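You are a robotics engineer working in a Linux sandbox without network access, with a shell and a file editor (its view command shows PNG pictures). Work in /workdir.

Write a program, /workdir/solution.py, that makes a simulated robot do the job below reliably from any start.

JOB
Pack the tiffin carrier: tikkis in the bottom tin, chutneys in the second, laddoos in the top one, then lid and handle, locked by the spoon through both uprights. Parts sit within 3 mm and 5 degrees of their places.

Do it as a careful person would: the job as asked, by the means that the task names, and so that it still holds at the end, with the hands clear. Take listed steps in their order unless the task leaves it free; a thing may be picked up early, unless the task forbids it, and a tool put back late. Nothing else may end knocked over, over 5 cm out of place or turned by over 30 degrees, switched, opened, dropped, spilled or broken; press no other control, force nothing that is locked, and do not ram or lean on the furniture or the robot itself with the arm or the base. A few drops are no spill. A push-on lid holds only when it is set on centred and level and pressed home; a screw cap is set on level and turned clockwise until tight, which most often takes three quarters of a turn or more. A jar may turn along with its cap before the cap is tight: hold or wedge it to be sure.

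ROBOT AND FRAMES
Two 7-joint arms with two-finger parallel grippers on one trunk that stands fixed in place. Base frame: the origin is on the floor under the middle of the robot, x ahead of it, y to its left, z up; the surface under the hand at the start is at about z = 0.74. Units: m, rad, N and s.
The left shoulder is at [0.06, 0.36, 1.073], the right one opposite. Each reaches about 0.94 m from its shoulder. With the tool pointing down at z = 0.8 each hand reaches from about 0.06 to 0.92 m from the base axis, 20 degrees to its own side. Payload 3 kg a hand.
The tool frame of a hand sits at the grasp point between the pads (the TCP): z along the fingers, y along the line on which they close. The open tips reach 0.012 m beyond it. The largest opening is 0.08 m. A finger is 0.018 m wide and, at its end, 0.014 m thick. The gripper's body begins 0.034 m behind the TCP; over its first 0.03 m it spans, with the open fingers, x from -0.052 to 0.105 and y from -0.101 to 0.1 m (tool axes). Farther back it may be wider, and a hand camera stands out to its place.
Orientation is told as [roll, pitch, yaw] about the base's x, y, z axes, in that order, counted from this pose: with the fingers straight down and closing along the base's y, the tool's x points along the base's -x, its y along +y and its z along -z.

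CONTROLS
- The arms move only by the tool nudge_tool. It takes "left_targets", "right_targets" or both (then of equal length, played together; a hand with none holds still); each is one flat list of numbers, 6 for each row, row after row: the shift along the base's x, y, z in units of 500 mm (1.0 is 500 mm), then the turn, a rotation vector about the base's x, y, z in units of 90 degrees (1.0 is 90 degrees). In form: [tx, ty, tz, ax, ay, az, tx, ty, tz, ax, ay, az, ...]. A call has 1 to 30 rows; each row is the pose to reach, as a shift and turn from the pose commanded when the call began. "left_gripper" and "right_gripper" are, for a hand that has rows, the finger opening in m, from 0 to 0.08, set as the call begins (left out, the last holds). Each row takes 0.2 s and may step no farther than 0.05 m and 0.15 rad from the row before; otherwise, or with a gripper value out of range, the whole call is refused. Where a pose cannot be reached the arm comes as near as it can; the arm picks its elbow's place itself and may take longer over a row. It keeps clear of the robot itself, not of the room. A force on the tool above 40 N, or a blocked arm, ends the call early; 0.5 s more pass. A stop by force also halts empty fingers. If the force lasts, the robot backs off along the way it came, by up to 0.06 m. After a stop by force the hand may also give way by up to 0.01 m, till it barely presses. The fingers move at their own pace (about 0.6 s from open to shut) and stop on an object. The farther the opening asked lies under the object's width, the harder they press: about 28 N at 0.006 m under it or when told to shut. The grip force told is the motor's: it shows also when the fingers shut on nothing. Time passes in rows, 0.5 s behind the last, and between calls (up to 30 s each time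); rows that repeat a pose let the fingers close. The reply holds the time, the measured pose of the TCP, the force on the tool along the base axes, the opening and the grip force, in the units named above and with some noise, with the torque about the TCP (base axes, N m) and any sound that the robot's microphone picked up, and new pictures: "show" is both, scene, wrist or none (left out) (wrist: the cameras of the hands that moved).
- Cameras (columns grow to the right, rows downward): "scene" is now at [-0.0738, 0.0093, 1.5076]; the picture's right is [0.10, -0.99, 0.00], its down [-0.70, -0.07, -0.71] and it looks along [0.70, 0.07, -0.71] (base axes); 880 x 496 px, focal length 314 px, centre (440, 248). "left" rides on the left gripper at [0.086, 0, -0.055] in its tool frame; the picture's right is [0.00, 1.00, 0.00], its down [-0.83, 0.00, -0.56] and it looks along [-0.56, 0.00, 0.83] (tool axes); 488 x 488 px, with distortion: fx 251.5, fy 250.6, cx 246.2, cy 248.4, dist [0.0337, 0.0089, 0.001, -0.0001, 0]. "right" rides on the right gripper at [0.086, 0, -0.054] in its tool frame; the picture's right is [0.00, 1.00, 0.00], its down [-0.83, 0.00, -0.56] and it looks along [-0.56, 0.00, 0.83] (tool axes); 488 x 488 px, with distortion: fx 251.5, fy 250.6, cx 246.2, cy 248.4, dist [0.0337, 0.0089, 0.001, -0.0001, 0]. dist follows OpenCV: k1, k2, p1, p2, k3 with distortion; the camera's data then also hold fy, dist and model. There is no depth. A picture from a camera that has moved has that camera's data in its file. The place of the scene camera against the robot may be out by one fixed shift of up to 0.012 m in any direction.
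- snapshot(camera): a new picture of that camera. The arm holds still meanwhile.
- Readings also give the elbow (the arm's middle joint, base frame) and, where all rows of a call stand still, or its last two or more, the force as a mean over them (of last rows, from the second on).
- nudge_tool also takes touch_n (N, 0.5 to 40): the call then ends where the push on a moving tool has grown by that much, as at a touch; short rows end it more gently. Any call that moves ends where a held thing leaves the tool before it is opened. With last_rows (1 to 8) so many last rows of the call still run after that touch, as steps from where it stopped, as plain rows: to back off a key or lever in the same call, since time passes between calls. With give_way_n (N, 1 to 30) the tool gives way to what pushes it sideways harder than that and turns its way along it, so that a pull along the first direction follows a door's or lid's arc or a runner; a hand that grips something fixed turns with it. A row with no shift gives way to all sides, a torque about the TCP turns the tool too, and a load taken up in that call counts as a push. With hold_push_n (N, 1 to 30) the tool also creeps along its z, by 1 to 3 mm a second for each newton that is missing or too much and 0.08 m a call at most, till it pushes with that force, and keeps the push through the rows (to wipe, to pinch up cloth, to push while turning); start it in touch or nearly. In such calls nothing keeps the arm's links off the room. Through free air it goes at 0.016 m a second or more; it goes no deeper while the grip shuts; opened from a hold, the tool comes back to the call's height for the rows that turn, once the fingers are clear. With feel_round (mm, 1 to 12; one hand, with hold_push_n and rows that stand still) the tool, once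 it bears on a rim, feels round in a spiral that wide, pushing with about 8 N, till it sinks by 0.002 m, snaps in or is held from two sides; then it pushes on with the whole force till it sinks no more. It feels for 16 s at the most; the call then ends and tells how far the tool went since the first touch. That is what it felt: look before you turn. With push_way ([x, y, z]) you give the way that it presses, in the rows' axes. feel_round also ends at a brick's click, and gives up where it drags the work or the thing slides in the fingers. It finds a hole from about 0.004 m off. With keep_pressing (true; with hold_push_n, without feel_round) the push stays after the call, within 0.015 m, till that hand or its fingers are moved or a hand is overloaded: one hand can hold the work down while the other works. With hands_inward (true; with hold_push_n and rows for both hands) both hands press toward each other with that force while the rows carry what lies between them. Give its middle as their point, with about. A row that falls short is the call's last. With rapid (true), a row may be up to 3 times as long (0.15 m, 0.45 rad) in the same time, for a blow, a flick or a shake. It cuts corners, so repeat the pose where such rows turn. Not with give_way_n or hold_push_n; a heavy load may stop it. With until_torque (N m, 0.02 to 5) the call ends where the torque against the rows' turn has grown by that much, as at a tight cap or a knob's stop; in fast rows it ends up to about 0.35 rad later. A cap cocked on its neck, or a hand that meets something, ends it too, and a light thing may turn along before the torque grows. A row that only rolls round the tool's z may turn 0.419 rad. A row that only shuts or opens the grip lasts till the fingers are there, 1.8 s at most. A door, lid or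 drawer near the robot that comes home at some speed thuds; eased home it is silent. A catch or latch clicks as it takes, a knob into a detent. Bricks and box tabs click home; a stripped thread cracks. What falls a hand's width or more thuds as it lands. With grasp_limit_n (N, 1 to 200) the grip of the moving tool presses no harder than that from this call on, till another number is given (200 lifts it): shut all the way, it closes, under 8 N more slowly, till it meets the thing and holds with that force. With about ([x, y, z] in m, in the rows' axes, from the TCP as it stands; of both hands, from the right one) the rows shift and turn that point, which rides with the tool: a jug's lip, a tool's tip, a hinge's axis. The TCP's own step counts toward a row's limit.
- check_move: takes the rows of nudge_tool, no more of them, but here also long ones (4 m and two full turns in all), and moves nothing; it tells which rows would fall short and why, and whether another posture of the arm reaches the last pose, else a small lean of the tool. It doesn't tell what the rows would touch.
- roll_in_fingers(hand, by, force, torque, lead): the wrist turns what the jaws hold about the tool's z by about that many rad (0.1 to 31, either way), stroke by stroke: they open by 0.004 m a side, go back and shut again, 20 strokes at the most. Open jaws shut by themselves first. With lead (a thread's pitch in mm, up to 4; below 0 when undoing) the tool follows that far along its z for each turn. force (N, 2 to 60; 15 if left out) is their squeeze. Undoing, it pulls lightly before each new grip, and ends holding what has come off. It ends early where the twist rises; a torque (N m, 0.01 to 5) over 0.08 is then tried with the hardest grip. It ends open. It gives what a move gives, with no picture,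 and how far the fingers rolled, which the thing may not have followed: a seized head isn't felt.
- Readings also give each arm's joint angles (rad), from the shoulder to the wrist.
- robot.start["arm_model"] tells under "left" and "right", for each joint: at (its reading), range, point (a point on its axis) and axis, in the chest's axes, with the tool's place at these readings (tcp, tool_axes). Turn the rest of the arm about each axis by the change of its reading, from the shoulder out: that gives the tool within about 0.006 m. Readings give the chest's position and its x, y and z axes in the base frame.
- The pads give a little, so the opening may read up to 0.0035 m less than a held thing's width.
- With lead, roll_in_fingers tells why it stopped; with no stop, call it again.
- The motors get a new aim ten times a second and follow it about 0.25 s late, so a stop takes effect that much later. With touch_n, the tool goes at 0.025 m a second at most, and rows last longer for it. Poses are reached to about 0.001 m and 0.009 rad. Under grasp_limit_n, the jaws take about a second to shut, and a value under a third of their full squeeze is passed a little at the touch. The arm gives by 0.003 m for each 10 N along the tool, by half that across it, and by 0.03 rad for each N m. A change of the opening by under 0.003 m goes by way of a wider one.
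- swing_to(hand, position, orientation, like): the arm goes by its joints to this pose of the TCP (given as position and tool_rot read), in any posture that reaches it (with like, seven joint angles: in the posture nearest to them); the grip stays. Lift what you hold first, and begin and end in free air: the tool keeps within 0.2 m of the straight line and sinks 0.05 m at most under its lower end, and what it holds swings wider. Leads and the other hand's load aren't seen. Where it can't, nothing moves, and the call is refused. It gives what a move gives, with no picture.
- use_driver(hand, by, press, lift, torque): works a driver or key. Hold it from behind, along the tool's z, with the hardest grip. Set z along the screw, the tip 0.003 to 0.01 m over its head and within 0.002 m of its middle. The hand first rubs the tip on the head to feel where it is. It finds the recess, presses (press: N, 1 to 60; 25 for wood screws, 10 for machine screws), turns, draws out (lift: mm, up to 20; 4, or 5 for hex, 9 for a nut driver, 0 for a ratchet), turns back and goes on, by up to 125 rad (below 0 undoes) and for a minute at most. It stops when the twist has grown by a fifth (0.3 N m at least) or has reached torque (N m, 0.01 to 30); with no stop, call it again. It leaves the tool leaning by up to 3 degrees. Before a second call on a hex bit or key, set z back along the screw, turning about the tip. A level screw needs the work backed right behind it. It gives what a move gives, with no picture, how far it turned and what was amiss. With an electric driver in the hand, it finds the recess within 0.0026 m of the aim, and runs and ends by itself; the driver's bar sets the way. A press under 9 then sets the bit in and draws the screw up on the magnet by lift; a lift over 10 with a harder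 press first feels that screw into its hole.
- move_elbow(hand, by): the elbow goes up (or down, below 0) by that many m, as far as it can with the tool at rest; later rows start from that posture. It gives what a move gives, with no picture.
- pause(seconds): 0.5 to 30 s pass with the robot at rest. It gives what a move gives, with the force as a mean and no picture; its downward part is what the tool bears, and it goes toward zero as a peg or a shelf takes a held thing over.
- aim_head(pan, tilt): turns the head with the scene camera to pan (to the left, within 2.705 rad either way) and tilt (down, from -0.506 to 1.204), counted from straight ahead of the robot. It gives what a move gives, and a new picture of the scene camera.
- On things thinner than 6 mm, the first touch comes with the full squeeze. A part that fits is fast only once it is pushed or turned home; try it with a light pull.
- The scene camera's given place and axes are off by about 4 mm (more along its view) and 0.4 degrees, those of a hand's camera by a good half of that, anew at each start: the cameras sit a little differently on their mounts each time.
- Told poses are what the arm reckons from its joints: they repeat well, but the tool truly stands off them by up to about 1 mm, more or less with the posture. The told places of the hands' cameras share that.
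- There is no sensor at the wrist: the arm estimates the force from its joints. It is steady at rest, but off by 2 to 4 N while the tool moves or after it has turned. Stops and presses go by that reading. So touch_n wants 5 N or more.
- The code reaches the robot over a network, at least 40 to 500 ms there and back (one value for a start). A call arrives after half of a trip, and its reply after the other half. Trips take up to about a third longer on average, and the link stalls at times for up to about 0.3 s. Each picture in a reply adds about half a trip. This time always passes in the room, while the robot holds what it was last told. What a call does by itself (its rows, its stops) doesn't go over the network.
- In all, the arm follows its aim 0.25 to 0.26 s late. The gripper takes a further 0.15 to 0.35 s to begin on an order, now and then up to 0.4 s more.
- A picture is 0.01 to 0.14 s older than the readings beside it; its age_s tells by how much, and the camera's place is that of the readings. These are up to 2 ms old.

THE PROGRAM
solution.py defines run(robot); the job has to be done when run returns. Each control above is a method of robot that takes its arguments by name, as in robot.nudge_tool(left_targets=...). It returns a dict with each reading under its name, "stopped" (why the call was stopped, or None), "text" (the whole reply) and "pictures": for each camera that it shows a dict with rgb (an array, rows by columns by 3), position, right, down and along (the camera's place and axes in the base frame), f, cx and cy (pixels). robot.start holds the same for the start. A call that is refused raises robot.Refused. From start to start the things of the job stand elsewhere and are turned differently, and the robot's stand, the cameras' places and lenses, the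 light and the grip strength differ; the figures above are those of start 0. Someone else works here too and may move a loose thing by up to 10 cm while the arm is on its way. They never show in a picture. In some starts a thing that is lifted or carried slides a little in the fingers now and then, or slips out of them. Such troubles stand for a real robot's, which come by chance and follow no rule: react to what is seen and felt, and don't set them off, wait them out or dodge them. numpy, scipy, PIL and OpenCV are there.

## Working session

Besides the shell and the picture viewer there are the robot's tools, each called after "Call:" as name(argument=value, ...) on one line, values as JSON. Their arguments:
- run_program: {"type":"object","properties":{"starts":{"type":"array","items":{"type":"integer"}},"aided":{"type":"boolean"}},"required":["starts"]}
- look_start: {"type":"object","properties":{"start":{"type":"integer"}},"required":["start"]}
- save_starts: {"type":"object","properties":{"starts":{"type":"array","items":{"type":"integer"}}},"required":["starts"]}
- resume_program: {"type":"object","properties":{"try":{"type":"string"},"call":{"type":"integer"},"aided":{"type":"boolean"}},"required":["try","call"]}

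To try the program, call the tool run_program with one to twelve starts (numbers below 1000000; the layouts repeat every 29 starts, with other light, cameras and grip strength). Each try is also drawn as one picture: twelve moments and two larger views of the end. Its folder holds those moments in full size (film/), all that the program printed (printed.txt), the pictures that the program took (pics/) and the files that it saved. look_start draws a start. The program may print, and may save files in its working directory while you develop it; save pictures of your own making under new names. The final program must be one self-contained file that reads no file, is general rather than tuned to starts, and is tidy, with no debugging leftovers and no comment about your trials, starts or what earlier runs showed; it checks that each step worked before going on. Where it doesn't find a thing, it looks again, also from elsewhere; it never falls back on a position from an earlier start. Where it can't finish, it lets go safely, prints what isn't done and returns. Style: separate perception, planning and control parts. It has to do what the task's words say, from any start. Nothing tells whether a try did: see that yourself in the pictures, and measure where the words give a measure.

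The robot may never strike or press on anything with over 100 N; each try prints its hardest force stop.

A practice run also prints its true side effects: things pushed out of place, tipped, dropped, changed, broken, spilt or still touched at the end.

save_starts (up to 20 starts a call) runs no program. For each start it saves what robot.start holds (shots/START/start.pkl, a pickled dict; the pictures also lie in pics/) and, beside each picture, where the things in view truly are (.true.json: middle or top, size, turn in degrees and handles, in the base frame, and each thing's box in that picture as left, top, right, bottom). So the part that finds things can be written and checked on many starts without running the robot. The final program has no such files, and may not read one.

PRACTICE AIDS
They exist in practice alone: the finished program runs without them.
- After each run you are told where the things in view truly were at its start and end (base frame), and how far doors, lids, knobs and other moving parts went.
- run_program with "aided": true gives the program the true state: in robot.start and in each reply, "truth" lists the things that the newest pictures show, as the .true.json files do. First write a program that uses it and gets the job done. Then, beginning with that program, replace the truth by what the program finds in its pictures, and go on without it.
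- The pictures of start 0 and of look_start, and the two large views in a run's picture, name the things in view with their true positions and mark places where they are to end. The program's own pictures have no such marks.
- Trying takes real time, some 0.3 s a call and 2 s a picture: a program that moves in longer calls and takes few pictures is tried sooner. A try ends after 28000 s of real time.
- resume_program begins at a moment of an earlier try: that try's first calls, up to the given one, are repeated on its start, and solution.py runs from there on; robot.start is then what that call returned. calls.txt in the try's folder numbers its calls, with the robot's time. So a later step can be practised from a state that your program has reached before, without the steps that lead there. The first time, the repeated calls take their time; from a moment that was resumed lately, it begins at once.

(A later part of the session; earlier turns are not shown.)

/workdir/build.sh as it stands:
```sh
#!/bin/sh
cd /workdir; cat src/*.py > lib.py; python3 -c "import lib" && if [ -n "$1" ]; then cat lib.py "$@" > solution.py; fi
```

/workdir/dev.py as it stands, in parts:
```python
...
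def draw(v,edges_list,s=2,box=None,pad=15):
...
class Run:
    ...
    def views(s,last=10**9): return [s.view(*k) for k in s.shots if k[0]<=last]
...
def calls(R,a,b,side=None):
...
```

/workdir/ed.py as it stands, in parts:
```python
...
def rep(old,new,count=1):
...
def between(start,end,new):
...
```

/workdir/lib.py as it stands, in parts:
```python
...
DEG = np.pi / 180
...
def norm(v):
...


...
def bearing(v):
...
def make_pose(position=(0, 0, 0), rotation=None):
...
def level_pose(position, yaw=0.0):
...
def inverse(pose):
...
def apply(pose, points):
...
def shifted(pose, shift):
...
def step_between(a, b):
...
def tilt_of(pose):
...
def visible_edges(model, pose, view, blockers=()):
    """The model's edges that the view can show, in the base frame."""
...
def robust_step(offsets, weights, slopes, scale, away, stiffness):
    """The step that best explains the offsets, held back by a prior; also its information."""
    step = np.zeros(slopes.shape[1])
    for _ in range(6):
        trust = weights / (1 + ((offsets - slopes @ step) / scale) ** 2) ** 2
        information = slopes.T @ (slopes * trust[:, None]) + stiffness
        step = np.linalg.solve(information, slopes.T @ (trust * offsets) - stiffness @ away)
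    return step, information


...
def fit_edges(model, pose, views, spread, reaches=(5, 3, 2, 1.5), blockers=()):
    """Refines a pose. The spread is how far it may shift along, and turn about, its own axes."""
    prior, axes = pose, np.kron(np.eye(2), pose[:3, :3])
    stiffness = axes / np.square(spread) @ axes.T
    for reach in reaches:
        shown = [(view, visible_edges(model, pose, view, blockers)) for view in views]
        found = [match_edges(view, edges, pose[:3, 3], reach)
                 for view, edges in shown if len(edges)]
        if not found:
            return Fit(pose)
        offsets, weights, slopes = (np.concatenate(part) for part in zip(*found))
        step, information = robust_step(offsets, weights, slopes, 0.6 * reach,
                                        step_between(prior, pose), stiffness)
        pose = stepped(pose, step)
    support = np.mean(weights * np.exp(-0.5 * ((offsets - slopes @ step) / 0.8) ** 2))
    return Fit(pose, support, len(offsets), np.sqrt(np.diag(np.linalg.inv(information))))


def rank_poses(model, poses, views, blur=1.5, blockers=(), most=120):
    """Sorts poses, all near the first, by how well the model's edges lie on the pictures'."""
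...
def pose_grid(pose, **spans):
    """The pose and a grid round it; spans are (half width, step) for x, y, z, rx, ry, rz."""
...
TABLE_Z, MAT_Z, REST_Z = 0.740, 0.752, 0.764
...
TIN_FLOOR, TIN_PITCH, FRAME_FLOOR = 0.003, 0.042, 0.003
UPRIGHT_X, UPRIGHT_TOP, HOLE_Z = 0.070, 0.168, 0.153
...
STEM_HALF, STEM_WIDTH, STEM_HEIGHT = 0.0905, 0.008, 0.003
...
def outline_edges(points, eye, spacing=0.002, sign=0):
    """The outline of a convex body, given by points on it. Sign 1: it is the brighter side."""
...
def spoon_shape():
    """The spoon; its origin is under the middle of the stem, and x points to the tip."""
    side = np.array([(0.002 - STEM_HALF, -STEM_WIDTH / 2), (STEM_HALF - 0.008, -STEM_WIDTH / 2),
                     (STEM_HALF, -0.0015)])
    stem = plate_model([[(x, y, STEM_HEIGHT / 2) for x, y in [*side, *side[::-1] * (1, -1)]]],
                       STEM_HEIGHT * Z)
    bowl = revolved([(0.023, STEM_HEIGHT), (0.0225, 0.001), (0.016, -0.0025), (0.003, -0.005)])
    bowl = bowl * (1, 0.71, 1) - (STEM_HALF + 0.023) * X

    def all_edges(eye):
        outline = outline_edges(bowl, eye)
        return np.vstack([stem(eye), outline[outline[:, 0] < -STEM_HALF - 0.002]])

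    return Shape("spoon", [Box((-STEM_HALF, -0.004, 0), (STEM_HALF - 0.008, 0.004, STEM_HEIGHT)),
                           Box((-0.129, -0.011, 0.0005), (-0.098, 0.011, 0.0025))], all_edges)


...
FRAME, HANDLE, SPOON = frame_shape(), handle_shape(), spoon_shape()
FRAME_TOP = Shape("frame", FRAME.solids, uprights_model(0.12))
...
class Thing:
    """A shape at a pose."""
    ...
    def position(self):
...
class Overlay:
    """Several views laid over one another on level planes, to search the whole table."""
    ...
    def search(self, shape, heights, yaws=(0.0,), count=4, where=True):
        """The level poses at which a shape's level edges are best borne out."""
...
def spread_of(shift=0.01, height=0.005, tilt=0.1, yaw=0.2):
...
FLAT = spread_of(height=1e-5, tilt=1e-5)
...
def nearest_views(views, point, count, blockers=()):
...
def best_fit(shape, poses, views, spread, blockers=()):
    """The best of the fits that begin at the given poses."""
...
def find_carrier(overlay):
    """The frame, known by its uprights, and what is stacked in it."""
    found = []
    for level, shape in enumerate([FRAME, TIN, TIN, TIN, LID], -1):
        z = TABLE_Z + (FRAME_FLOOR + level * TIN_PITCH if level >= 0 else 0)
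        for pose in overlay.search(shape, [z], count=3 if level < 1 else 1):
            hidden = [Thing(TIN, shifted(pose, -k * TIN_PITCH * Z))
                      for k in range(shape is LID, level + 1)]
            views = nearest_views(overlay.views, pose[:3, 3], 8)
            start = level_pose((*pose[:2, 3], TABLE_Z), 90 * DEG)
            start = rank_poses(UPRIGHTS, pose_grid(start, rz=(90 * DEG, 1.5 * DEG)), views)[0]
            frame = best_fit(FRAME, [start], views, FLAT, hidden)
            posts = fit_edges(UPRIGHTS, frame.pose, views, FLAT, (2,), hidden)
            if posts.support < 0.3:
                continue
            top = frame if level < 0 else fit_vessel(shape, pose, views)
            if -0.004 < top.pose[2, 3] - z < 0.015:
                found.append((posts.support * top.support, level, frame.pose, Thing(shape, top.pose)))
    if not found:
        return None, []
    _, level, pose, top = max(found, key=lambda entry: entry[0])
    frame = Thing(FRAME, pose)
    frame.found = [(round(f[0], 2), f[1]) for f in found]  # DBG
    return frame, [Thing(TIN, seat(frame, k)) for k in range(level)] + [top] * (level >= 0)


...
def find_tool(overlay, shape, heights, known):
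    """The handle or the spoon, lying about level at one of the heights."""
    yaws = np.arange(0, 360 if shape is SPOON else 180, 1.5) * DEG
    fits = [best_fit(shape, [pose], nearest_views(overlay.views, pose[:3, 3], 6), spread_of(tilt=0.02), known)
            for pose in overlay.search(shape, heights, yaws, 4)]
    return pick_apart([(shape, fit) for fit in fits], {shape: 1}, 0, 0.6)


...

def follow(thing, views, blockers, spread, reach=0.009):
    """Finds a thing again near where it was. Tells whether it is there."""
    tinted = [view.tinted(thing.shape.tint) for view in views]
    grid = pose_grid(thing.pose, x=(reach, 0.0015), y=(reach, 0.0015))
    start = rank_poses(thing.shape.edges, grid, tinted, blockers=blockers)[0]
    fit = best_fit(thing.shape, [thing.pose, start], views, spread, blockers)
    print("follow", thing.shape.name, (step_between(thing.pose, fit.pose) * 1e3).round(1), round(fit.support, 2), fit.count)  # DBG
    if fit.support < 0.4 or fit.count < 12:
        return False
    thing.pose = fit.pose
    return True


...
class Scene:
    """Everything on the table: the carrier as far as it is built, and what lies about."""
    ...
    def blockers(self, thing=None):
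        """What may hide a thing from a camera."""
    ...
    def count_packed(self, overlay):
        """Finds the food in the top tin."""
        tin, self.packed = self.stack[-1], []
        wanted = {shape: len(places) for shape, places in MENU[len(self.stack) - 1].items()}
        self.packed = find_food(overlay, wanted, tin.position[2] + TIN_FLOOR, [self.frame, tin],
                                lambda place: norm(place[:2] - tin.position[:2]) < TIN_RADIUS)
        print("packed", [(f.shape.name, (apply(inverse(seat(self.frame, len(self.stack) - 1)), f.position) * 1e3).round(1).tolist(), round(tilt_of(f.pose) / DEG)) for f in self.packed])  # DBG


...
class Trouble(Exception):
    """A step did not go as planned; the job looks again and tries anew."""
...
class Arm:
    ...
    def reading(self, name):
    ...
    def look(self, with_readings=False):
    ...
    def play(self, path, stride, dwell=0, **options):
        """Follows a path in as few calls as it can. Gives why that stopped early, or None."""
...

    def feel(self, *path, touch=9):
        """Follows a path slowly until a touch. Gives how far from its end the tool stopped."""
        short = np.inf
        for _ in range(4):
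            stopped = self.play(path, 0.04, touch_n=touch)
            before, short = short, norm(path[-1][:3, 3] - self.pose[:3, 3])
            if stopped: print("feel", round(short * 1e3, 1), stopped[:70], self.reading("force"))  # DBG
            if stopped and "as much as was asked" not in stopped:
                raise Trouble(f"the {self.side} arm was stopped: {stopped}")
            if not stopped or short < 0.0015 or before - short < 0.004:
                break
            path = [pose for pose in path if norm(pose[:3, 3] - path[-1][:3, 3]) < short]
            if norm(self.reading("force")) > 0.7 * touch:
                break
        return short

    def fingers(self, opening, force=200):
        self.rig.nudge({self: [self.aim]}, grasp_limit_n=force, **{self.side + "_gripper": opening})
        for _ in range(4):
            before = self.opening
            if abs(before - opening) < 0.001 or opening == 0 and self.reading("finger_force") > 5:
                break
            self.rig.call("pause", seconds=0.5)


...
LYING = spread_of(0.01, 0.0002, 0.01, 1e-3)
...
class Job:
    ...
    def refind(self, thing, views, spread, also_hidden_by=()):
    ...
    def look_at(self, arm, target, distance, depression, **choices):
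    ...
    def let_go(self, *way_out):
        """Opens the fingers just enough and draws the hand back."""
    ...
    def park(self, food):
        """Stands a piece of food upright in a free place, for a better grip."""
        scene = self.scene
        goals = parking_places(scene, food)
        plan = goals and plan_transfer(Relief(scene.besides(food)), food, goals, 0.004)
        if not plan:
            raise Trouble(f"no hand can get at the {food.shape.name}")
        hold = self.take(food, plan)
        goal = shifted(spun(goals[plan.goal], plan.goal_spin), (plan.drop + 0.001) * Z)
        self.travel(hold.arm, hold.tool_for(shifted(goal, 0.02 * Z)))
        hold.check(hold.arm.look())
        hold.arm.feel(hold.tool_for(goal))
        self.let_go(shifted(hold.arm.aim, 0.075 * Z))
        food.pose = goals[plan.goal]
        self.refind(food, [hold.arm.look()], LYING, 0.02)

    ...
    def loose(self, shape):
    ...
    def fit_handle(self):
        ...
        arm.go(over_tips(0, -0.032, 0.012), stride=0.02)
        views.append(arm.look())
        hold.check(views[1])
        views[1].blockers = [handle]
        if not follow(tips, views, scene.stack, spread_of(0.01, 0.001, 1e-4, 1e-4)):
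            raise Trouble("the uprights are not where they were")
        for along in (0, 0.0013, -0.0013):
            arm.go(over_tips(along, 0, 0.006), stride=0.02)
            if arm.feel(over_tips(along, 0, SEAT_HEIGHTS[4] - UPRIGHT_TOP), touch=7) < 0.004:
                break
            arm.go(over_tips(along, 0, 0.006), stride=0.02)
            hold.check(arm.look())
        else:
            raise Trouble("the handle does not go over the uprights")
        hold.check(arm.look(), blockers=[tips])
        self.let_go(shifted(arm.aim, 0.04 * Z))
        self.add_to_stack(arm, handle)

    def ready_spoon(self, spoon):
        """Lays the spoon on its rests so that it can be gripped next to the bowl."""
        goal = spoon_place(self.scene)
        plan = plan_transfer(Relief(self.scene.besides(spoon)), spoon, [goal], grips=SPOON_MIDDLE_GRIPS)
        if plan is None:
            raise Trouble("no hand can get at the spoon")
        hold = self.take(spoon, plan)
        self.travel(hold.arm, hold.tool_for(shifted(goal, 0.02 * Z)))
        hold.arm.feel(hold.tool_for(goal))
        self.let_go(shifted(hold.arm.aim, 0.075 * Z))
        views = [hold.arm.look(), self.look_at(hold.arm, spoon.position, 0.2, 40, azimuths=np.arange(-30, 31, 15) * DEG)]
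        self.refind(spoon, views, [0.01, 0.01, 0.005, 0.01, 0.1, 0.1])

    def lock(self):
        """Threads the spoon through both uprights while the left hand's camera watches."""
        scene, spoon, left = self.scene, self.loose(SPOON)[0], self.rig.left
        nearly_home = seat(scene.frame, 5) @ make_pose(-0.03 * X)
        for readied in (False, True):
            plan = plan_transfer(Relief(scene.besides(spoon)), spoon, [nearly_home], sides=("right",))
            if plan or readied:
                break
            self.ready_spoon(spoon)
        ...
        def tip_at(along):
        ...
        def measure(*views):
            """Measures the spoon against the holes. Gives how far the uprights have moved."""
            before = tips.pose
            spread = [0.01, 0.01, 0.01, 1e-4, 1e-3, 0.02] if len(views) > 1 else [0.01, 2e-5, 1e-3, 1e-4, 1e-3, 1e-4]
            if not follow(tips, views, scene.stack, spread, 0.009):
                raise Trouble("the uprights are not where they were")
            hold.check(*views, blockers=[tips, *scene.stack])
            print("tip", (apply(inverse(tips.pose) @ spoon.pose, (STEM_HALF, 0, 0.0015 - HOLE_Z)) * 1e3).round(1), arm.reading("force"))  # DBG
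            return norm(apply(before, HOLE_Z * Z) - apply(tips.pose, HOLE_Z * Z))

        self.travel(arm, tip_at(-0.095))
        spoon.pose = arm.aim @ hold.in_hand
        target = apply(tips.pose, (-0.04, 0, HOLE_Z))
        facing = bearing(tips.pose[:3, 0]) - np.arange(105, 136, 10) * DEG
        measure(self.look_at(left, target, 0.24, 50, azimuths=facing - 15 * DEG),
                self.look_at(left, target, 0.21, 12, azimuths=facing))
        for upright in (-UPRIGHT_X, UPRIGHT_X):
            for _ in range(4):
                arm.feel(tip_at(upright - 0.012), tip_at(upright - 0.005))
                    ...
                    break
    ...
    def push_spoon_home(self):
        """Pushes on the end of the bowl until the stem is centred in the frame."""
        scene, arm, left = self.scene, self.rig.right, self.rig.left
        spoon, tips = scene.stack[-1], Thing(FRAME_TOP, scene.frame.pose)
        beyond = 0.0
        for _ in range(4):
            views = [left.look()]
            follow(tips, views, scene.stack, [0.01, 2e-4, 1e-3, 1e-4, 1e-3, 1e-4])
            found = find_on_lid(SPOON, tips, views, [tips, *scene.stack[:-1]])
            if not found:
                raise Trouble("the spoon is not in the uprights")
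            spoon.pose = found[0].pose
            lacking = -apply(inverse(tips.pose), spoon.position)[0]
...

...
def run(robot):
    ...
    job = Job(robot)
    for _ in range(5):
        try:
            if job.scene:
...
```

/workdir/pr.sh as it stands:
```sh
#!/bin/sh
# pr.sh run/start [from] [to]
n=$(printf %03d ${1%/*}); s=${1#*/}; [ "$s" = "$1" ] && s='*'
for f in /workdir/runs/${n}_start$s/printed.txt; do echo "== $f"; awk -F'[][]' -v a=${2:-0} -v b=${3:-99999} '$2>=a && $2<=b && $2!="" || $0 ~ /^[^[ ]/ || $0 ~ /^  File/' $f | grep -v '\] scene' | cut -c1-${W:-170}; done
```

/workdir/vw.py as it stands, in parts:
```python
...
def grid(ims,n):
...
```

View /workdir/v/a.png

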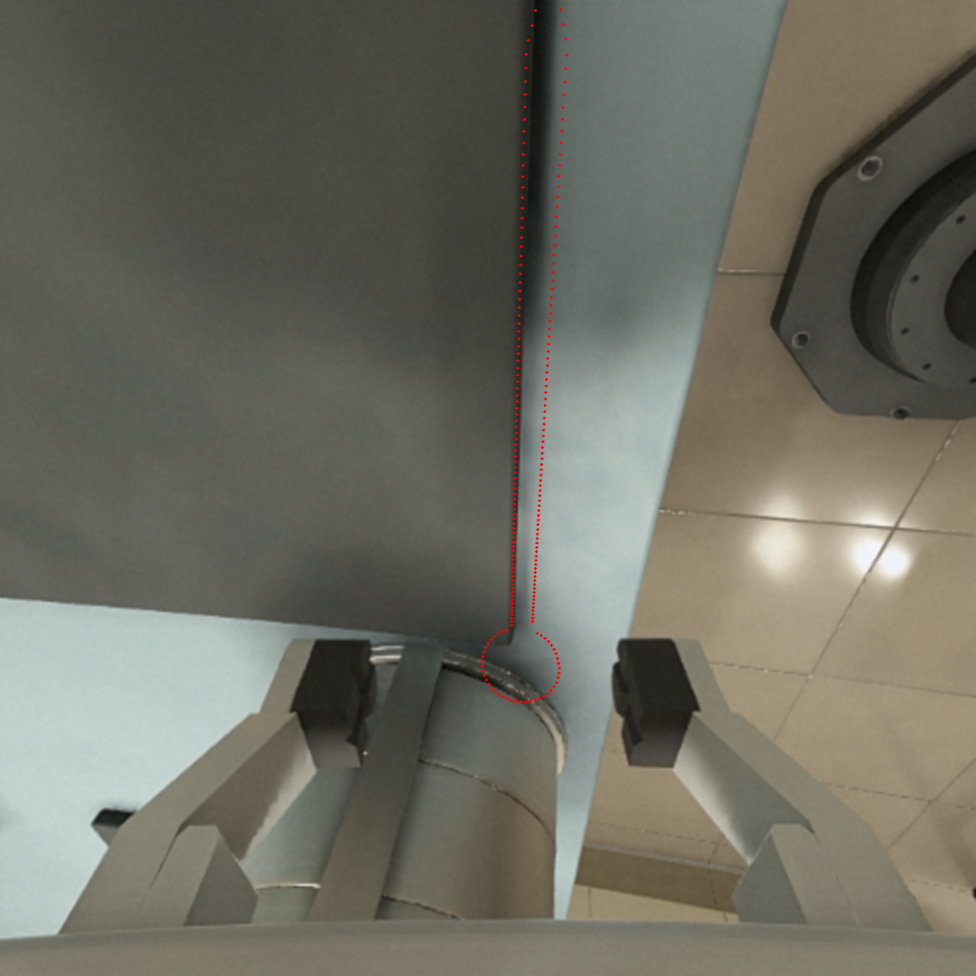

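```bash
cd /workdir && grep -o "('spoon[^)]*)" runs/012*/printed.txt; cat > t13.py <<'E'
from dev import *
R=Run('12'); V=[v for v in R.views(118) if v.k>103]; S=Scene(V); O=Overlay(V); known=S.blockers(); known=[k for k in known if k.shape is not SPOON]
shape=SPOON; ims=[]
for hs in ([REST_Z],[TABLE_Z,MAT_Z]):
    t=time.time(); ps=O.search(shape,hs,np.arange(0,360,1.5)*DEG,6); print(time.time()-t)
    for pose in ps:
        vs=nearest_views(V,pose[:3,3],6); f=best_fit(shape,[pose],vs,spread_of(tilt=0.02),known)
        print(pose[:3,3],round(bearing(pose[:3,0])/DEG,1),f.pose[:3,3],round(f.support,2),f.count)
        if not ims: ims=[draw(v,[visible_edges(SPOON.edges,f.pose,v)[::3]],2,'auto') for v in vs]
cv2.imwrite('v/a.png',grid(ims,3))
E
python3 t13.py | tail -14
```

```text
('spoon', [0.55, 0.46, 0.752], 0)
('spoon', [0.549, 0.459, 0.761], 0)
('spoon', [0.837, -0.144, 0.764], 0)
('spoon', [0.564, -0.066, 0.752], 0)
3.194464921951294
[0.546 0.39  0.764] -90.0 [0.5491 0.3903 0.7506] 0.58 842
[ 0.562 -0.088  0.764] -90.0 [ 0.5638 -0.0918  0.7557] 0.52 1315
[0.552 0.45  0.764] -91.5 [0.5521 0.451  0.7684] 0.42 931
[ 0.562 -0.15   0.764] 90.0 [ 0.5623 -0.1467  0.7642] 0.55 1145
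[ 0.836 -0.144  0.764] 90.0 [ 0.8371 -0.1439  0.7627] 0.8 1374
[ 0.562 -0.022  0.764] -88.5 [ 0.5633 -0.0233  0.7548] 0.6 1050
3.870443820953369
[0.548 0.386 0.752] -91.5 [0.5485 0.3889 0.7534] 0.59 1077
[ 0.564 -0.064  0.752] -88.5 [ 0.5637 -0.0658  0.7548] 0.6 1273
[0.55  0.446 0.752] -91.5 [0.5498 0.4431 0.753 ] 0.57 972
[ 0.564 -0.126  0.752] -90.0 [ 0.5643 -0.1281  0.7546] 0.53 1338
[ 0.566 -0.194  0.752] 90.0 [ 0.565  -0.1931  0.7546] 0.57 953
[0.552 0.506 0.752] -91.5 [0.5516 0.5053 0.7525] 0.59 778
```

View /workdir/v/a.png

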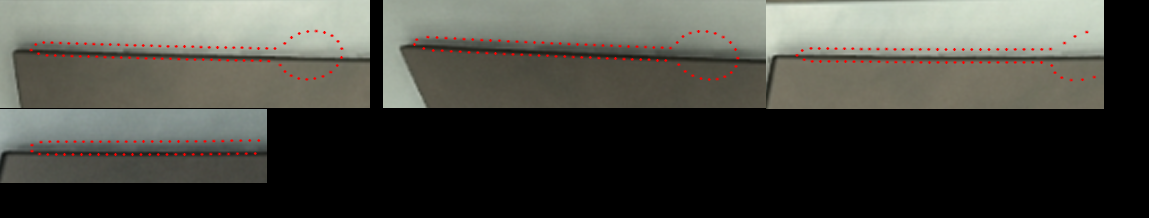

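```bash
cd /workdir && python3 - <<'E'
from ed import *
rep('''                       STEM_HEIGHT * Z)
''','''                       STEM_HEIGHT * Z, 0.003)
''')
rep('outline = outline_edges(bowl, eye)','outline = outline_edges(bowl, eye, 0.001)')
rep('overlay.search(shape, heights, yaws, 4)','overlay.search(shape, heights, yaws, 6)')
rep('if -0.004 < top.pose[2, 3] - z < 0.015:','if -0.004 < top.pose[2, 3] - z < 0.008:')
E
./build.sh rec.py; python3 t13.py | tail -14
```

```text
2.7626004219055176
[ 0.836 -0.142  0.764] 90.0 [ 0.8369 -0.1436  0.763 ] 0.8 1315
[0.544 0.418 0.764] 82.5 [0.5454 0.4161 0.7594] 0.31 867
[0.56  0.002 0.764] -87.0 [ 0.5606 -0.0006  0.7596] 0.45 678
[ 0.566 -0.09   0.764] -93.0 [ 0.566  -0.0904  0.7625] 0.3 1190
[0.548 0.358 0.764] -96.0 [0.5494 0.3686 0.7593] 0.28 887
[0.548 0.478 0.764] 81.0 [0.548  0.4743 0.762 ] 0.3 711
4.421137094497681
[0.552 0.418 0.752] 93.0 [0.5524 0.4178 0.7469] 0.31 1255
[ 0.568 -0.096  0.752] -93.0 [ 0.5683 -0.0969  0.7514] 0.31 1252
[0.562 0.    0.752] -87.0 [ 0.5618 -0.0011  0.7497] 0.47 677
[ 0.57 -0.16  0.74] 96.0 [ 0.5695 -0.1602  0.7415] 0.32 1022
[ 0.844 -0.15   0.752] 91.5 [ 0.8373 -0.1436  0.7625] 0.8 1316
[0.546 0.358 0.752] -87.0 [0.5459 0.3632 0.7494] 0.31 900
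```

Call:
resume_program(try="011_start1", call=299, aided=true)

```text
start 1: the program ran to its end; ended at 819 s after 82 calls; force stops 0; side effects: none; picture: runs/013_start1/film.png
truly, at the start (base frame, m): tiffin frame middle [0.627, 0.173, 0.824], turned -86.0 degrees; tiffin tin middle [0.626, 0.357, 0.776], turned -92.0 degrees; tiffin tin middle [0.622, 0.608, 0.774], turned -79.0 degrees; tiffin tin middle [0.791, 0.352, 0.776], turned -92.0 degrees; shallow tiffin lid middle [0.853, 0.55, 0.761], turned -145.0 degrees; fried tikki middle [0.557, -0.014, 0.757], turned 164.0 degrees; laddoo middle [0.657, -0.014, 0.768], turned 97.0 degrees; fried tikki middle [0.604, -0.087, 0.76], turned -39.0 degrees; laddoo middle [0.675, -0.108, 0.768], turned 166.0 degrees; fried tikki middle [0.604, -0.163, 0.76], turned 11.0 degrees; laddoo middle [0.677, -0.162, 0.768], turned -89.0 degrees; fried tikki middle [0.605, -0.239, 0.76], turned 61.0 degrees; laddoo middle [0.678, -0.238, 0.768], turned -89.0 degrees; mint chutney middle [0.768, -0.013, 0.768], turned -96.0 degrees; tamarind chutney middle [0.879, 0.122, 0.756], turned 137.0 degrees; carrying handle middle [0.759, -0.168, 0.787], turned -89.0 degrees
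truly, at the end (base frame, m): tiffin frame middle [0.605, 0.128, 0.824], turned -90.0 degrees; tiffin tin middle [0.605, 0.127, 0.851], turned -130.0 degrees; tiffin tin middle [0.605, 0.127, 0.809], turned -172.0 degrees; tiffin tin middle [0.605, 0.127, 0.767], turned -161.0 degrees; shallow tiffin lid middle [0.604, 0.127, 0.878], turned -109.0 degrees; carrying handle middle [0.606, 0.127, 0.91], turned -90.0 degrees; locking spoon middle [0.605, 0.105, 0.889], turned -90.0 degrees; tin board middle [0.71, 0.437, 0.746], turned -92.0 degrees
.55 190
[70] tip [71.4  0.9 -0.7] [-1.9  0.4  1. ]
[73] follow frame [-2.9  2.4 -0.3 -0.1  0.   0. ] 0.48 119
[73] on lid spoon [-18.6  -1.6 149.    2.6  -5.   -2.9] 0.66 192
[77] follow frame [ 3.  -2.9 -0.5 -0.2  0.   0. ] 0.47 119
[77] on lid spoon [  3.6   4.3 151.4   0.5  -7.3  10.5] 0.76 194
```

```bash
cd /workdir; W=130 ./pr.sh 13 30 | head -70
```

```text
== /workdir/runs/013_start1/printed.txt
[30] in hand handle [ -0.    0.   -0.1 -11.4  12.8   0.7] 0.62 180
[36] follow frame [  1.4  -0.4   0.1  -0.8   1.3 -13.6] 0.56 301
[36] follow handle [  1.6  -0.2  -2.1  19.  -14.2   1.8] 0.61 580
[36] seated? 4 [ 1.2 -0.4 -1.5] 0.2
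[36] take spoon right cost 1.1 lean 16 raised 0.0 drop 0.0
[38] follow spoon [ 0.2  0.3 -0.4 -2.8 -1.3  2.5] 0.82 202
[41] width 0.0068 42.1
[49] follow spoon [ 2.7  0.8  1.5 43.6 -7.3 -9.3] 0.53 385
[49] take spoon right cost 2.4 lean 0 raised 0.0 drop 0.0
[51] follow spoon [-0.7 -2.1  0.4 -9.1  0.3 11.3] 0.93 230
[54] width 0.0068 41.7
[60] follow frame [-1.2 -0.1 -0.7  0.3 -0.   9.7] 0.57 249
[60] in hand spoon [ -1.3  -0.2   2.1  -0.1 -86.8  -4.1] 0.64 392
[60] tip [-79.9   0.6  14.9] [-1.2 -0.9 -0.7]
[62] follow frame [ 0.   0.  -0.   0.2  0.   0. ] 0.52 128
[62] in hand spoon [-0.4 -0.   0.  -0.  -8.6 -0. ] 0.51 186
[62] tip [-73.3   0.8   1.6] [ 1.5  0.7 -1.4]
[65] follow frame [0.  0.  0.  0.1 0.  0. ] 0.49 128
[65] in hand spoon [-0.3 -0.  -0.1 -0.   3.3  0. ] 0.5 188
[65] tip [-66.9   0.4  -0.2] [ 2.3 -0.4 -1. ]
[67] follow frame [ 0.  -0.1  0.3 -0.2 -0.   0. ] 0.42 128
[67] in hand spoon [ 0.4  0.  -0.2 -0.1  1.7  0. ] 0.56 192
[67] tip [64.6  0.2 -0.6] [ 0.3 -2.2  0.9]
[70] follow frame [-0.  -0.   0.  -0.1 -0.   0. ] 0.44 129
[70] in hand spoon [ 0.4  0.   0.3 -0.   0.6  0. ] 0.55 190
[70] tip [71.4  0.9 -0.7] [-1.9  0.4  1. ]
[73] follow frame [-2.9  2.4 -0.3 -0.1  0.   0. ] 0.48 119
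[73] on lid spoon [-18.6  -1.6 149.    2.6  -5.   -2.9] 0.66 192
[77] follow frame [ 3.  -2.9 -0.5 -0.2  0.   0. ] 0.47 119
[77] on lid spoon [  3.6   4.3 151.4   0.5  -7.3  10.5] 0.76 194
```

```bash
cd /workdir && python3 - <<'E'
from dev import *
R=Run('13')
for k in (49,51,58,60,62,65,67,70,73,77):
    print(k,[(t['name'][-5:],t['centre'],t['yaw'],t['tilt'],t['foot_top_z'],t['size']) for t in R.log[k][2].get('truth') or [] if 'spoon' in t['name']], R.readings[k]['right_tool_rot'])
calls(R,54,56,'right'); calls(R,74,77,'right')
E
python3 sh.py 13 3 1.2 58 60 65 70 73 77
```

```text
49 [('spoon', [0.76, -0.187, 0.768], -89.0, 7, [0.75, 0.785], [0.228, 0.034, 0.008])] [-0.004, -0.494, 0.262]
51 [('spoon', [0.76, -0.187, 0.768], -89.0, 7, [0.75, 0.785], [0.228, 0.034, 0.008])] [-0.007, -0.044, 1.573]
58 [('spoon', [0.606, -0.08, 0.894], -90.0, 5, [0.88, 0.909], [0.228, 0.034, 0.008])] [0.002, -0.005, 1.569]
60 [('spoon', [0.606, -0.08, 0.894], -90.0, 5, [0.88, 0.909], [0.228, 0.034, 0.008])] [0.002, -0.005, 1.567]
62 [('spoon', [0.606, -0.062, 0.89], -90.0, 1, [0.886, 0.895], [0.228, 0.034, 0.008])] [0.002, 0.084, 1.574]
65 [('spoon', [0.606, -0.054, 0.89], -90.0, 0, [0.886, 0.894], [0.228, 0.034, 0.008])] [0.002, 0.093, 1.574]
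67 [('spoon', [0.606, 0.078, 0.89], -90.0, 0, [0.886, 0.895], [0.228, 0.034, 0.008])] [0.0, 0.093, 1.574]
70 [('spoon', [0.605, 0.085, 0.89], -90.0, 0, [0.886, 0.895], [0.228, 0.034, 0.008])] [0.002, 0.093, 1.574]
73 [('spoon', [0.605, 0.086, 0.89], -90.0, 1, [0.883, 0.896], [0.228, 0.034, 0.008])] [0.0, 0.093, 1.574]
77 [('spoon', [0.605, 0.105, 0.889], -90.0, 0, [0.885, 0.892], [0.228, 0.034, 0.008])] [0.003, -0.005, 1.567]
54 nudge r grasp=200 gripp=0 targe=1 [0.763, -0.2439, 0.7731] [-0.007, -0.028, 1.581] w 0.0068 41.7 F [0.2, 0.0, 0.2]  
55 nudge r targe=5 [0.7628, -0.2436, 0.8034] [-0.007, -0.028, 1.581] w 0.0068 41.9 F [-0.7, -1.7, -0.9]  
56 nudge r targe=12 [0.6058, -0.1371, 0.9011] [0.002, -0.005, 1.569] w 0.0068 41.7 F [1.0, -0.2, -0.7]  
74 nudge r gripp=0.0 targe=8 [0.606, -0.0442, 0.8962] [-0.005, 0.004, 1.567] w 0.0 32.4 F [-2.1, 0.2, 1.9]  
75 nudge r touch=9 targe=2 [0.6062, -0.0181, 0.896] [-0.005, 0.004, 1.567] w 0.0 32.9 F [0.2, -2.1, 0.0]  
76 nudge r targe=3 [0.6063, -0.0443, 0.8964] [0.003, -0.005, 1.567] w 0.0 31.9 F [-0.2, 0.8, -1.9]  
77 snaps r [0.6063, -0.0443, 0.8964] [0.003, -0.005, 1.567] w 0.0 31.9 F [-0.2, 0.8, -1.9]  
```

View /workdir/v/a.png

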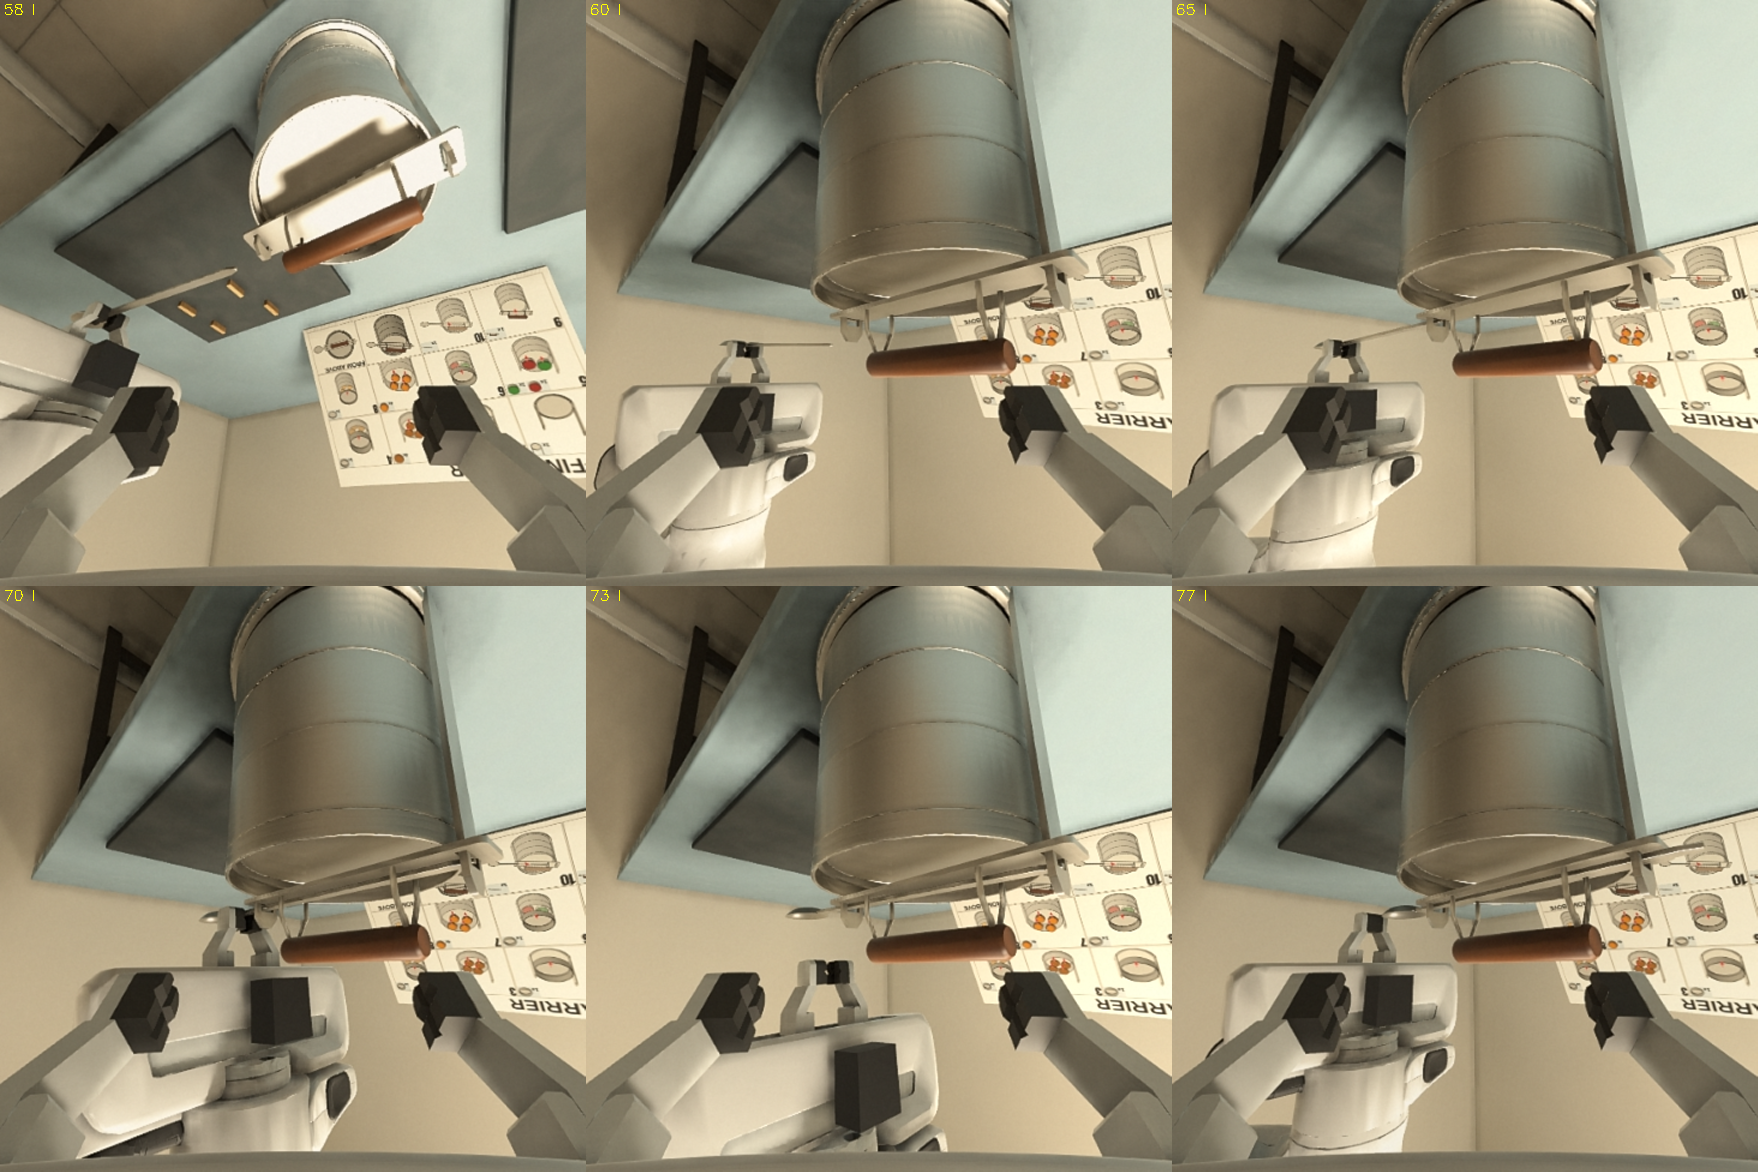

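```bash
cd /workdir && python3 - <<'E'
from ed import *
rep('''def follow(thing, views, blockers, spread, reach=0.009):''','''def follow(thing, views, blockers, spread):''')
rep('''pose_grid(thing.pose, x=(reach, 0.0015), y=(reach, 0.0015))''','''pose_grid(thing.pose, x=(spread[0], 0.0015), y=(spread[1], 0.0015))''')
rep('scene.stack, spread, 0.009)','scene.stack, spread)')
rep('self.refind(food, [hold.arm.look()], LYING, 0.02)','self.refind(food, [hold.arm.look()], spread_of(0.02, 0.0002, 0.01, 1e-3))')
between('''        views = [hold.arm.look(), self.look_at(hold.arm, spoon''','    def lock(','''        views = [hold.arm.look(), self.look_at(hold.arm, spoon.position, 0.2, 40, azimuths=np.arange(-30, 31, 15) * DEG)]
        pivot = make_pose((0.027 - STEM_HALF) * X)
        tipped = pose_grid(goal @ pivot, x=(0.006, 0.002), y=(0.004, 0.001), ry=(8 * DEG, DEG), rz=(3 * DEG, DEG)) @ inverse(pivot)
        spoon.pose = rank_poses(SPOON.edges, tipped, views)[0]
        self.refind(spoon, views, [0.003, 0.003, 0.003, 0.002, 0.1, 0.1])

''')
rep('''        self.let_go(shifted(arm.aim, 0.04 * Z))
        scene.loose.remove(spoon)''','''        arm.feel(tip_at(0.0765))
        self.let_go(shifted(arm.aim, 0.04 * Z))
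        scene.loose.remove(spoon)''')
rep('np.arange(105, 136, 10) * DEG','np.arange(100, 121, 10) * DEG')
rep('self.look_at(left, target, 0.21, 12,','self.look_at(left, target, 0.21, 17,')
between('        scene, arm, left = self.scene, self.rig.right, self.rig.left\n        spoon, tips','            if not found:','''        scene, arm, left = self.scene, self.rig.right, self.rig.left
        spoon, tips = scene.stack[-1], Thing(FRAME_TOP, scene.frame.pose)
        target = apply(tips.pose, (-0.03, 0, HOLE_Z))
        facing = bearing(tips.pose[:3, 0]) - np.arange(90, 121, 10) * DEG
        beyond = 0.0
        for _ in range(4):
            views = [self.look_at(left, target, 0.21, depression, azimuths=facing) for depression in (30, 55)]
            if not follow(tips, views, scene.stack, spread_of(0.01, 0.002, 1e-4, 0.02)):
                raise Trouble("the uprights are not where they were")
''')
rep('''        print("packed", [(f.shape''','''        for food in self.packed:
            z = tin.position[2] + TIN_FLOOR + food.shape.height / 2
            if food.position[2] < z + 0.004:
                flat = best_fit(food.shape, [level_pose((*food.position[:2], z))],
                                nearest_views(overlay.views, food.position, 5, [tin]), FLAT, [self.frame, tin])
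                print("flat", round(flat.support, 2), round(food.fit.support, 2), round(tilt_of(food.pose) / DEG))  # DBG
                food.pose = flat.pose if flat.support > 0.45 else food.pose
        print("packed", [(f.shape''')
between('    def feel(self','    def fingers','''    def feel(self, *path, touch=9, stride=0.04):
        """Follows a path slowly until a touch. Gives how far from its end the tool stopped."""
        stopped = self.play(path, stride, touch_n=touch)
        if stopped: print("feel", (step_between(path[-1], self.pose) * 1e3).round(1), stopped[:70], self.reading("force"))  # DBG
        if stopped and "as much as was asked" not in stopped:
            raise Trouble(f"the {self.side} arm was {stopped}")
        return norm(path[-1][:3, 3] - self.pose[:3, 3])

''')
rep('UPRIGHT_TOP), touch=7)','UPRIGHT_TOP), touch=7, stride=0.0025)')
rep('for _ in range(5):\n        try:','for _ in range(6):\n        try:')
E
./build.sh rec.py
```

```text
(no output)
```

Call:
run_program(starts=[5,0,3,4], aided=true)

```text
start 5: the program ran to its end; ended at 1039 s after 459 calls; force stops 0; side effects: none; picture: runs/014_start5/film.png
truly, at the start (base frame, m): tiffin frame middle [0.791, 0.052, 0.824], turned -82.0 degrees; tiffin tin middle [0.638, 0.246, 0.776], turned -86.0 degrees; tiffin tin middle [0.641, 0.479, 0.776], turned 13.0 degrees; tiffin tin middle [0.802, 0.259, 0.776], turned -86.0 degrees; shallow tiffin lid middle [0.824, 0.429, 0.761], turned -152.0 degrees; fried tikki middle [0.609, -0.022, 0.748], turned -66.0 degrees; laddoo middle [0.652, -0.095, 0.768], turned -178.0 degrees; fried tikki middle [0.596, -0.173, 0.76], turned -45.0 degrees; laddoo middle [0.669, -0.179, 0.768], turned -95.0 degrees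; fried tikki middle [0.59, -0.248, 0.76], turned 5.0 degrees; laddoo middle [0.662, -0.254, 0.768], turned -95.0 degrees; fried tikki middle [0.583, -0.324, 0.76], turned 55.0 degrees; laddoo middle [0.656, -0.33, 0.768], turned -95.0 degrees; mint chutney middle [0.755, -0.096, 0.768], turned -95.0 degrees; tamarind chutney middle [0.859, -0.114, 0.768], turned -128.0 degrees; carrying handle middle [0.743, -0.268, 0.787], turned -95.0 degrees
truly, at the end (base frame, m): tiffin frame middle [0.595, 0.082, 0.824], turned -90.0 degrees; tiffin tin middle [0.593, 0.082, 0.851], turned -79.0 degrees; tiffin tin middle [0.594, 0.082, 0.767], turned -71.0 degrees; tiffin tin middle [0.593, 0.082, 0.809], turned -149.0 degrees; shallow tiffin lid middle [0.592, 0.082, 0.878], turned -168.0 degrees; carrying handle middle [0.596, 0.082, 0.91], turned -90.0 degrees; locking spoon middle [0.594, 0.037, 0.895], turned -91.0 degrees
0.74], 0), ('tin', [0.595, 0.081, 0.743], 0), ('tin', [0.595, 0.081, 0.785], 0), ('tin', [0.595, 0.081, 0.827], 0), ('lid', [0.593, 0.081, 0.869], 0), ('mat', [0.711, -0.221, 0.74], 0), ('mat', [0.711, 0.332, 0.74], 0), ('card', [0.988, 0.024, 0.74], 0)]
[455] Trouble: the handle is not to be seen

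start 0: the program ran to its end; ended at 858 s after 394 calls; force stops 0; side effects: none; picture: runs/014_start0/film.png
truly, at the start (base frame, m): tiffin frame middle [0.842, 0.015, 0.824], turned -8.0 degrees; tiffin tin middle [0.632, 0.208, 0.776], turned -90.0 degrees; tiffin tin middle [0.624, 0.426, 0.776], turned 149.0 degrees; tiffin tin middle [0.797, 0.208, 0.776], turned -90.0 degrees; shallow tiffin lid middle [0.838, 0.402, 0.761], turned 169.0 degrees; fried tikki middle [0.585, -0.031, 0.748], turned 8.0 degrees; laddoo middle [0.645, -0.052, 0.756], turned 9.0 degrees; fried tikki middle [0.589, -0.213, 0.76], turned -132.0 degrees; laddoo middle [0.66, -0.252, 0.768], turned -83.0 degrees; fried tikki middle [0.596, -0.337, 0.76], turned 17.0 degrees; laddoo middle [0.669, -0.328, 0.768], turned -83.0 degrees; fried tikki middle [0.605, -0.412, 0.76], turned 67.0 degrees; laddoo middle [0.667, -0.386, 0.768], turned 32.0 degrees; mint chutney middle [0.757, -0.131, 0.768], turned -138.0 degrees; tamarind chutney middle [0.844, -0.157, 0.768], turned -77.0 degrees; carrying handle middle [0.751, -0.325, 0.787], turned -83.0 degrees
truly, at the end (base frame, m): tiffin frame middle [0.661, 0.049, 0.824], turned -90.0 degrees; tiffin tin middle [0.66, 0.049, 0.851], turned -108.0 degrees; tiffin tin middle [0.661, 0.049, 0.767], turned 73.0 degrees; tiffin tin middle [0.661, 0.049, 0.809], turned -144.0 degrees; shallow tiffin lid middle [0.66, 0.049, 0.878], turned 167.0 degrees; carrying handle middle [0.661, 0.049, 0.91], turned -90.0 degrees; locking spoon middle [0.661, 0.01, 0.89], turned -89.0 degrees; food board middle [0.711, -0.285, 0.752], turned -83.0 degrees; tin board middle [0.715, 0.29, 0.746], turned -90.0 degrees
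21, in run
    job.carry_on()
    ~~~~~~~~~~~~^^
  File "solution.py", line 1996, in carry_on
    self.push_spoon_home()
    ~~~~~~~~~~~~~~~~~~~~^^
  File "solution.py", line 1971, in push_spoon_home
    if not found:
           ^^^^^
NameError: name 'found' is not defined. Did you mean: 'round'?

start 3: the program ran to its end; ended at 746 s after 393 calls; force stops 0; side effects: none; picture: runs/014_start3/film.png
truly, at the start (base frame, m): tiffin frame middle [0.716, 0.119, 0.824], turned -74.0 degrees; tiffin tin middle [0.64, 0.307, 0.776], turned -85.0 degrees; tiffin tin middle [0.6, 0.506, 0.776], turned -42.0 degrees; tiffin tin middle [0.804, 0.321, 0.776], turned -85.0 degrees; shallow tiffin lid middle [0.843, 0.524, 0.761], turned -124.0 degrees; fried tikki middle [0.592, -0.016, 0.76], turned -42.0 degrees; laddoo middle [0.668, -0.046, 0.768], turned -90.0 degrees; fried tikki middle [0.535, -0.105, 0.748], turned -146.0 degrees; laddoo middle [0.668, -0.122, 0.768], turned -90.0 degrees; fried tikki middle [0.606, -0.162, 0.76], turned 16.0 degrees; laddoo middle [0.668, -0.198, 0.768], turned -90.0 degrees; fried tikki middle [0.548, -0.268, 0.756], turned -28.0 degrees; laddoo middle [0.673, -0.255, 0.768], turned -104.0 degrees; mint chutney middle [0.762, -0.058, 0.768], turned 178.0 degrees; tamarind chutney middle [0.86, -0.001, 0.768], turned 137.0 degrees; carrying handle middle [0.75, -0.205, 0.787], turned -90.0 degrees
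truly, at the end (base frame, m): tiffin frame middle [0.602, 0.117, 0.824], turned -90.0 degrees; tiffin tin middle [0.606, 0.117, 0.851], turned -110.0 degrees; tiffin tin middle [0.604, 0.117, 0.767], turned -130.0 degrees; tiffin tin middle [0.605, 0.117, 0.809], turned -155.0 degrees; shallow tiffin lid middle [0.606, 0.118, 0.878], turned -109.0 degrees; carrying handle middle [0.603, 0.118, 0.91], turned -89.0 degrees; locking spoon middle [0.603, 0.078, 0.89], turned -89.0 degrees; food board middle [0.715, -0.16, 0.752], turned -90.0 degrees; tin board middle [0.715, 0.396, 0.746], turned -85.0 degrees
    arm.go(shifted(arm.aim, max(0, 0.99 - arm.aim[2, 3]) * Z))
    ~~~~~~^^^^^^^^^^^^^^^^^^^^^^^^^^^^^^^^^^^^^^^^^^^^^^^^^^^^
  File "solution.py", line 1552, in go
    raise Trouble(f"the {self.side} arm fell {self.miss(path[-1]):.3f} m short")
<run_path>.Trouble: the left arm fell 0.013 m short

start 4: the program ran to its end; ended at 730 s after 375 calls; force stops 0; side effects: none; picture: runs/014_start4/film.png
truly, at the start (base frame, m): tiffin frame middle [0.637, 0.139, 0.824], turned 12.0 degrees; tiffin tin middle [0.633, 0.316, 0.776], turned -90.0 degrees; tiffin tin middle [0.6, 0.561, 0.776], turned 16.0 degrees; tiffin tin middle [0.798, 0.316, 0.776], turned -90.0 degrees; shallow tiffin lid middle [0.796, 0.525, 0.761], turned 154.0 degrees; fried tikki middle [0.595, -0.038, 0.76], turned 20.0 degrees; laddoo middle [0.662, -0.051, 0.768], turned 139.0 degrees; fried tikki middle [0.581, -0.139, 0.76], turned -39.0 degrees; laddoo middle [0.654, -0.138, 0.768], turned -89.0 degrees; fried tikki middle [0.582, -0.215, 0.76], turned 11.0 degrees; laddoo middle [0.639, -0.223, 0.768], turned -91.0 degrees; fried tikki middle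 [0.522, -0.317, 0.748], turned -2.0 degrees; laddoo middle [0.656, -0.29, 0.768], turned -89.0 degrees; mint chutney middle [0.741, -0.023, 0.768], turned 69.0 degrees; tamarind chutney middle [0.853, -0.042, 0.768], turned 96.0 degrees; carrying handle middle [0.737, -0.22, 0.787], turned -89.0 degrees
truly, at the end (base frame, m): tiffin frame middle [0.598, 0.094, 0.824], turned -90.0 degrees; tiffin tin middle [0.597, 0.096, 0.851], turned -124.0 degrees; tiffin tin middle [0.597, 0.095, 0.809], turned -78.0 degrees; tiffin tin middle [0.598, 0.095, 0.767], turned -161.0 degrees; shallow tiffin lid middle [0.595, 0.096, 0.878], turned 117.0 degrees; carrying handle middle [0.598, 0.093, 0.91], turned -90.0 degrees; locking spoon middle [0.598, 0.056, 0.89], turned -90.0 degrees; food board middle [0.702, -0.176, 0.752], turned -89.0 degrees
    arm.go(shifted(arm.aim, max(0, 0.99 - arm.aim[2, 3]) * Z))
    ~~~~~~^^^^^^^^^^^^^^^^^^^^^^^^^^^^^^^^^^^^^^^^^^^^^^^^^^^^
  File "solution.py", line 1552, in go
    raise Trouble(f"the {self.side} arm fell {self.miss(path[-1]):.3f} m short")
<run_path>.Trouble: the left arm fell 0.016 m short
```

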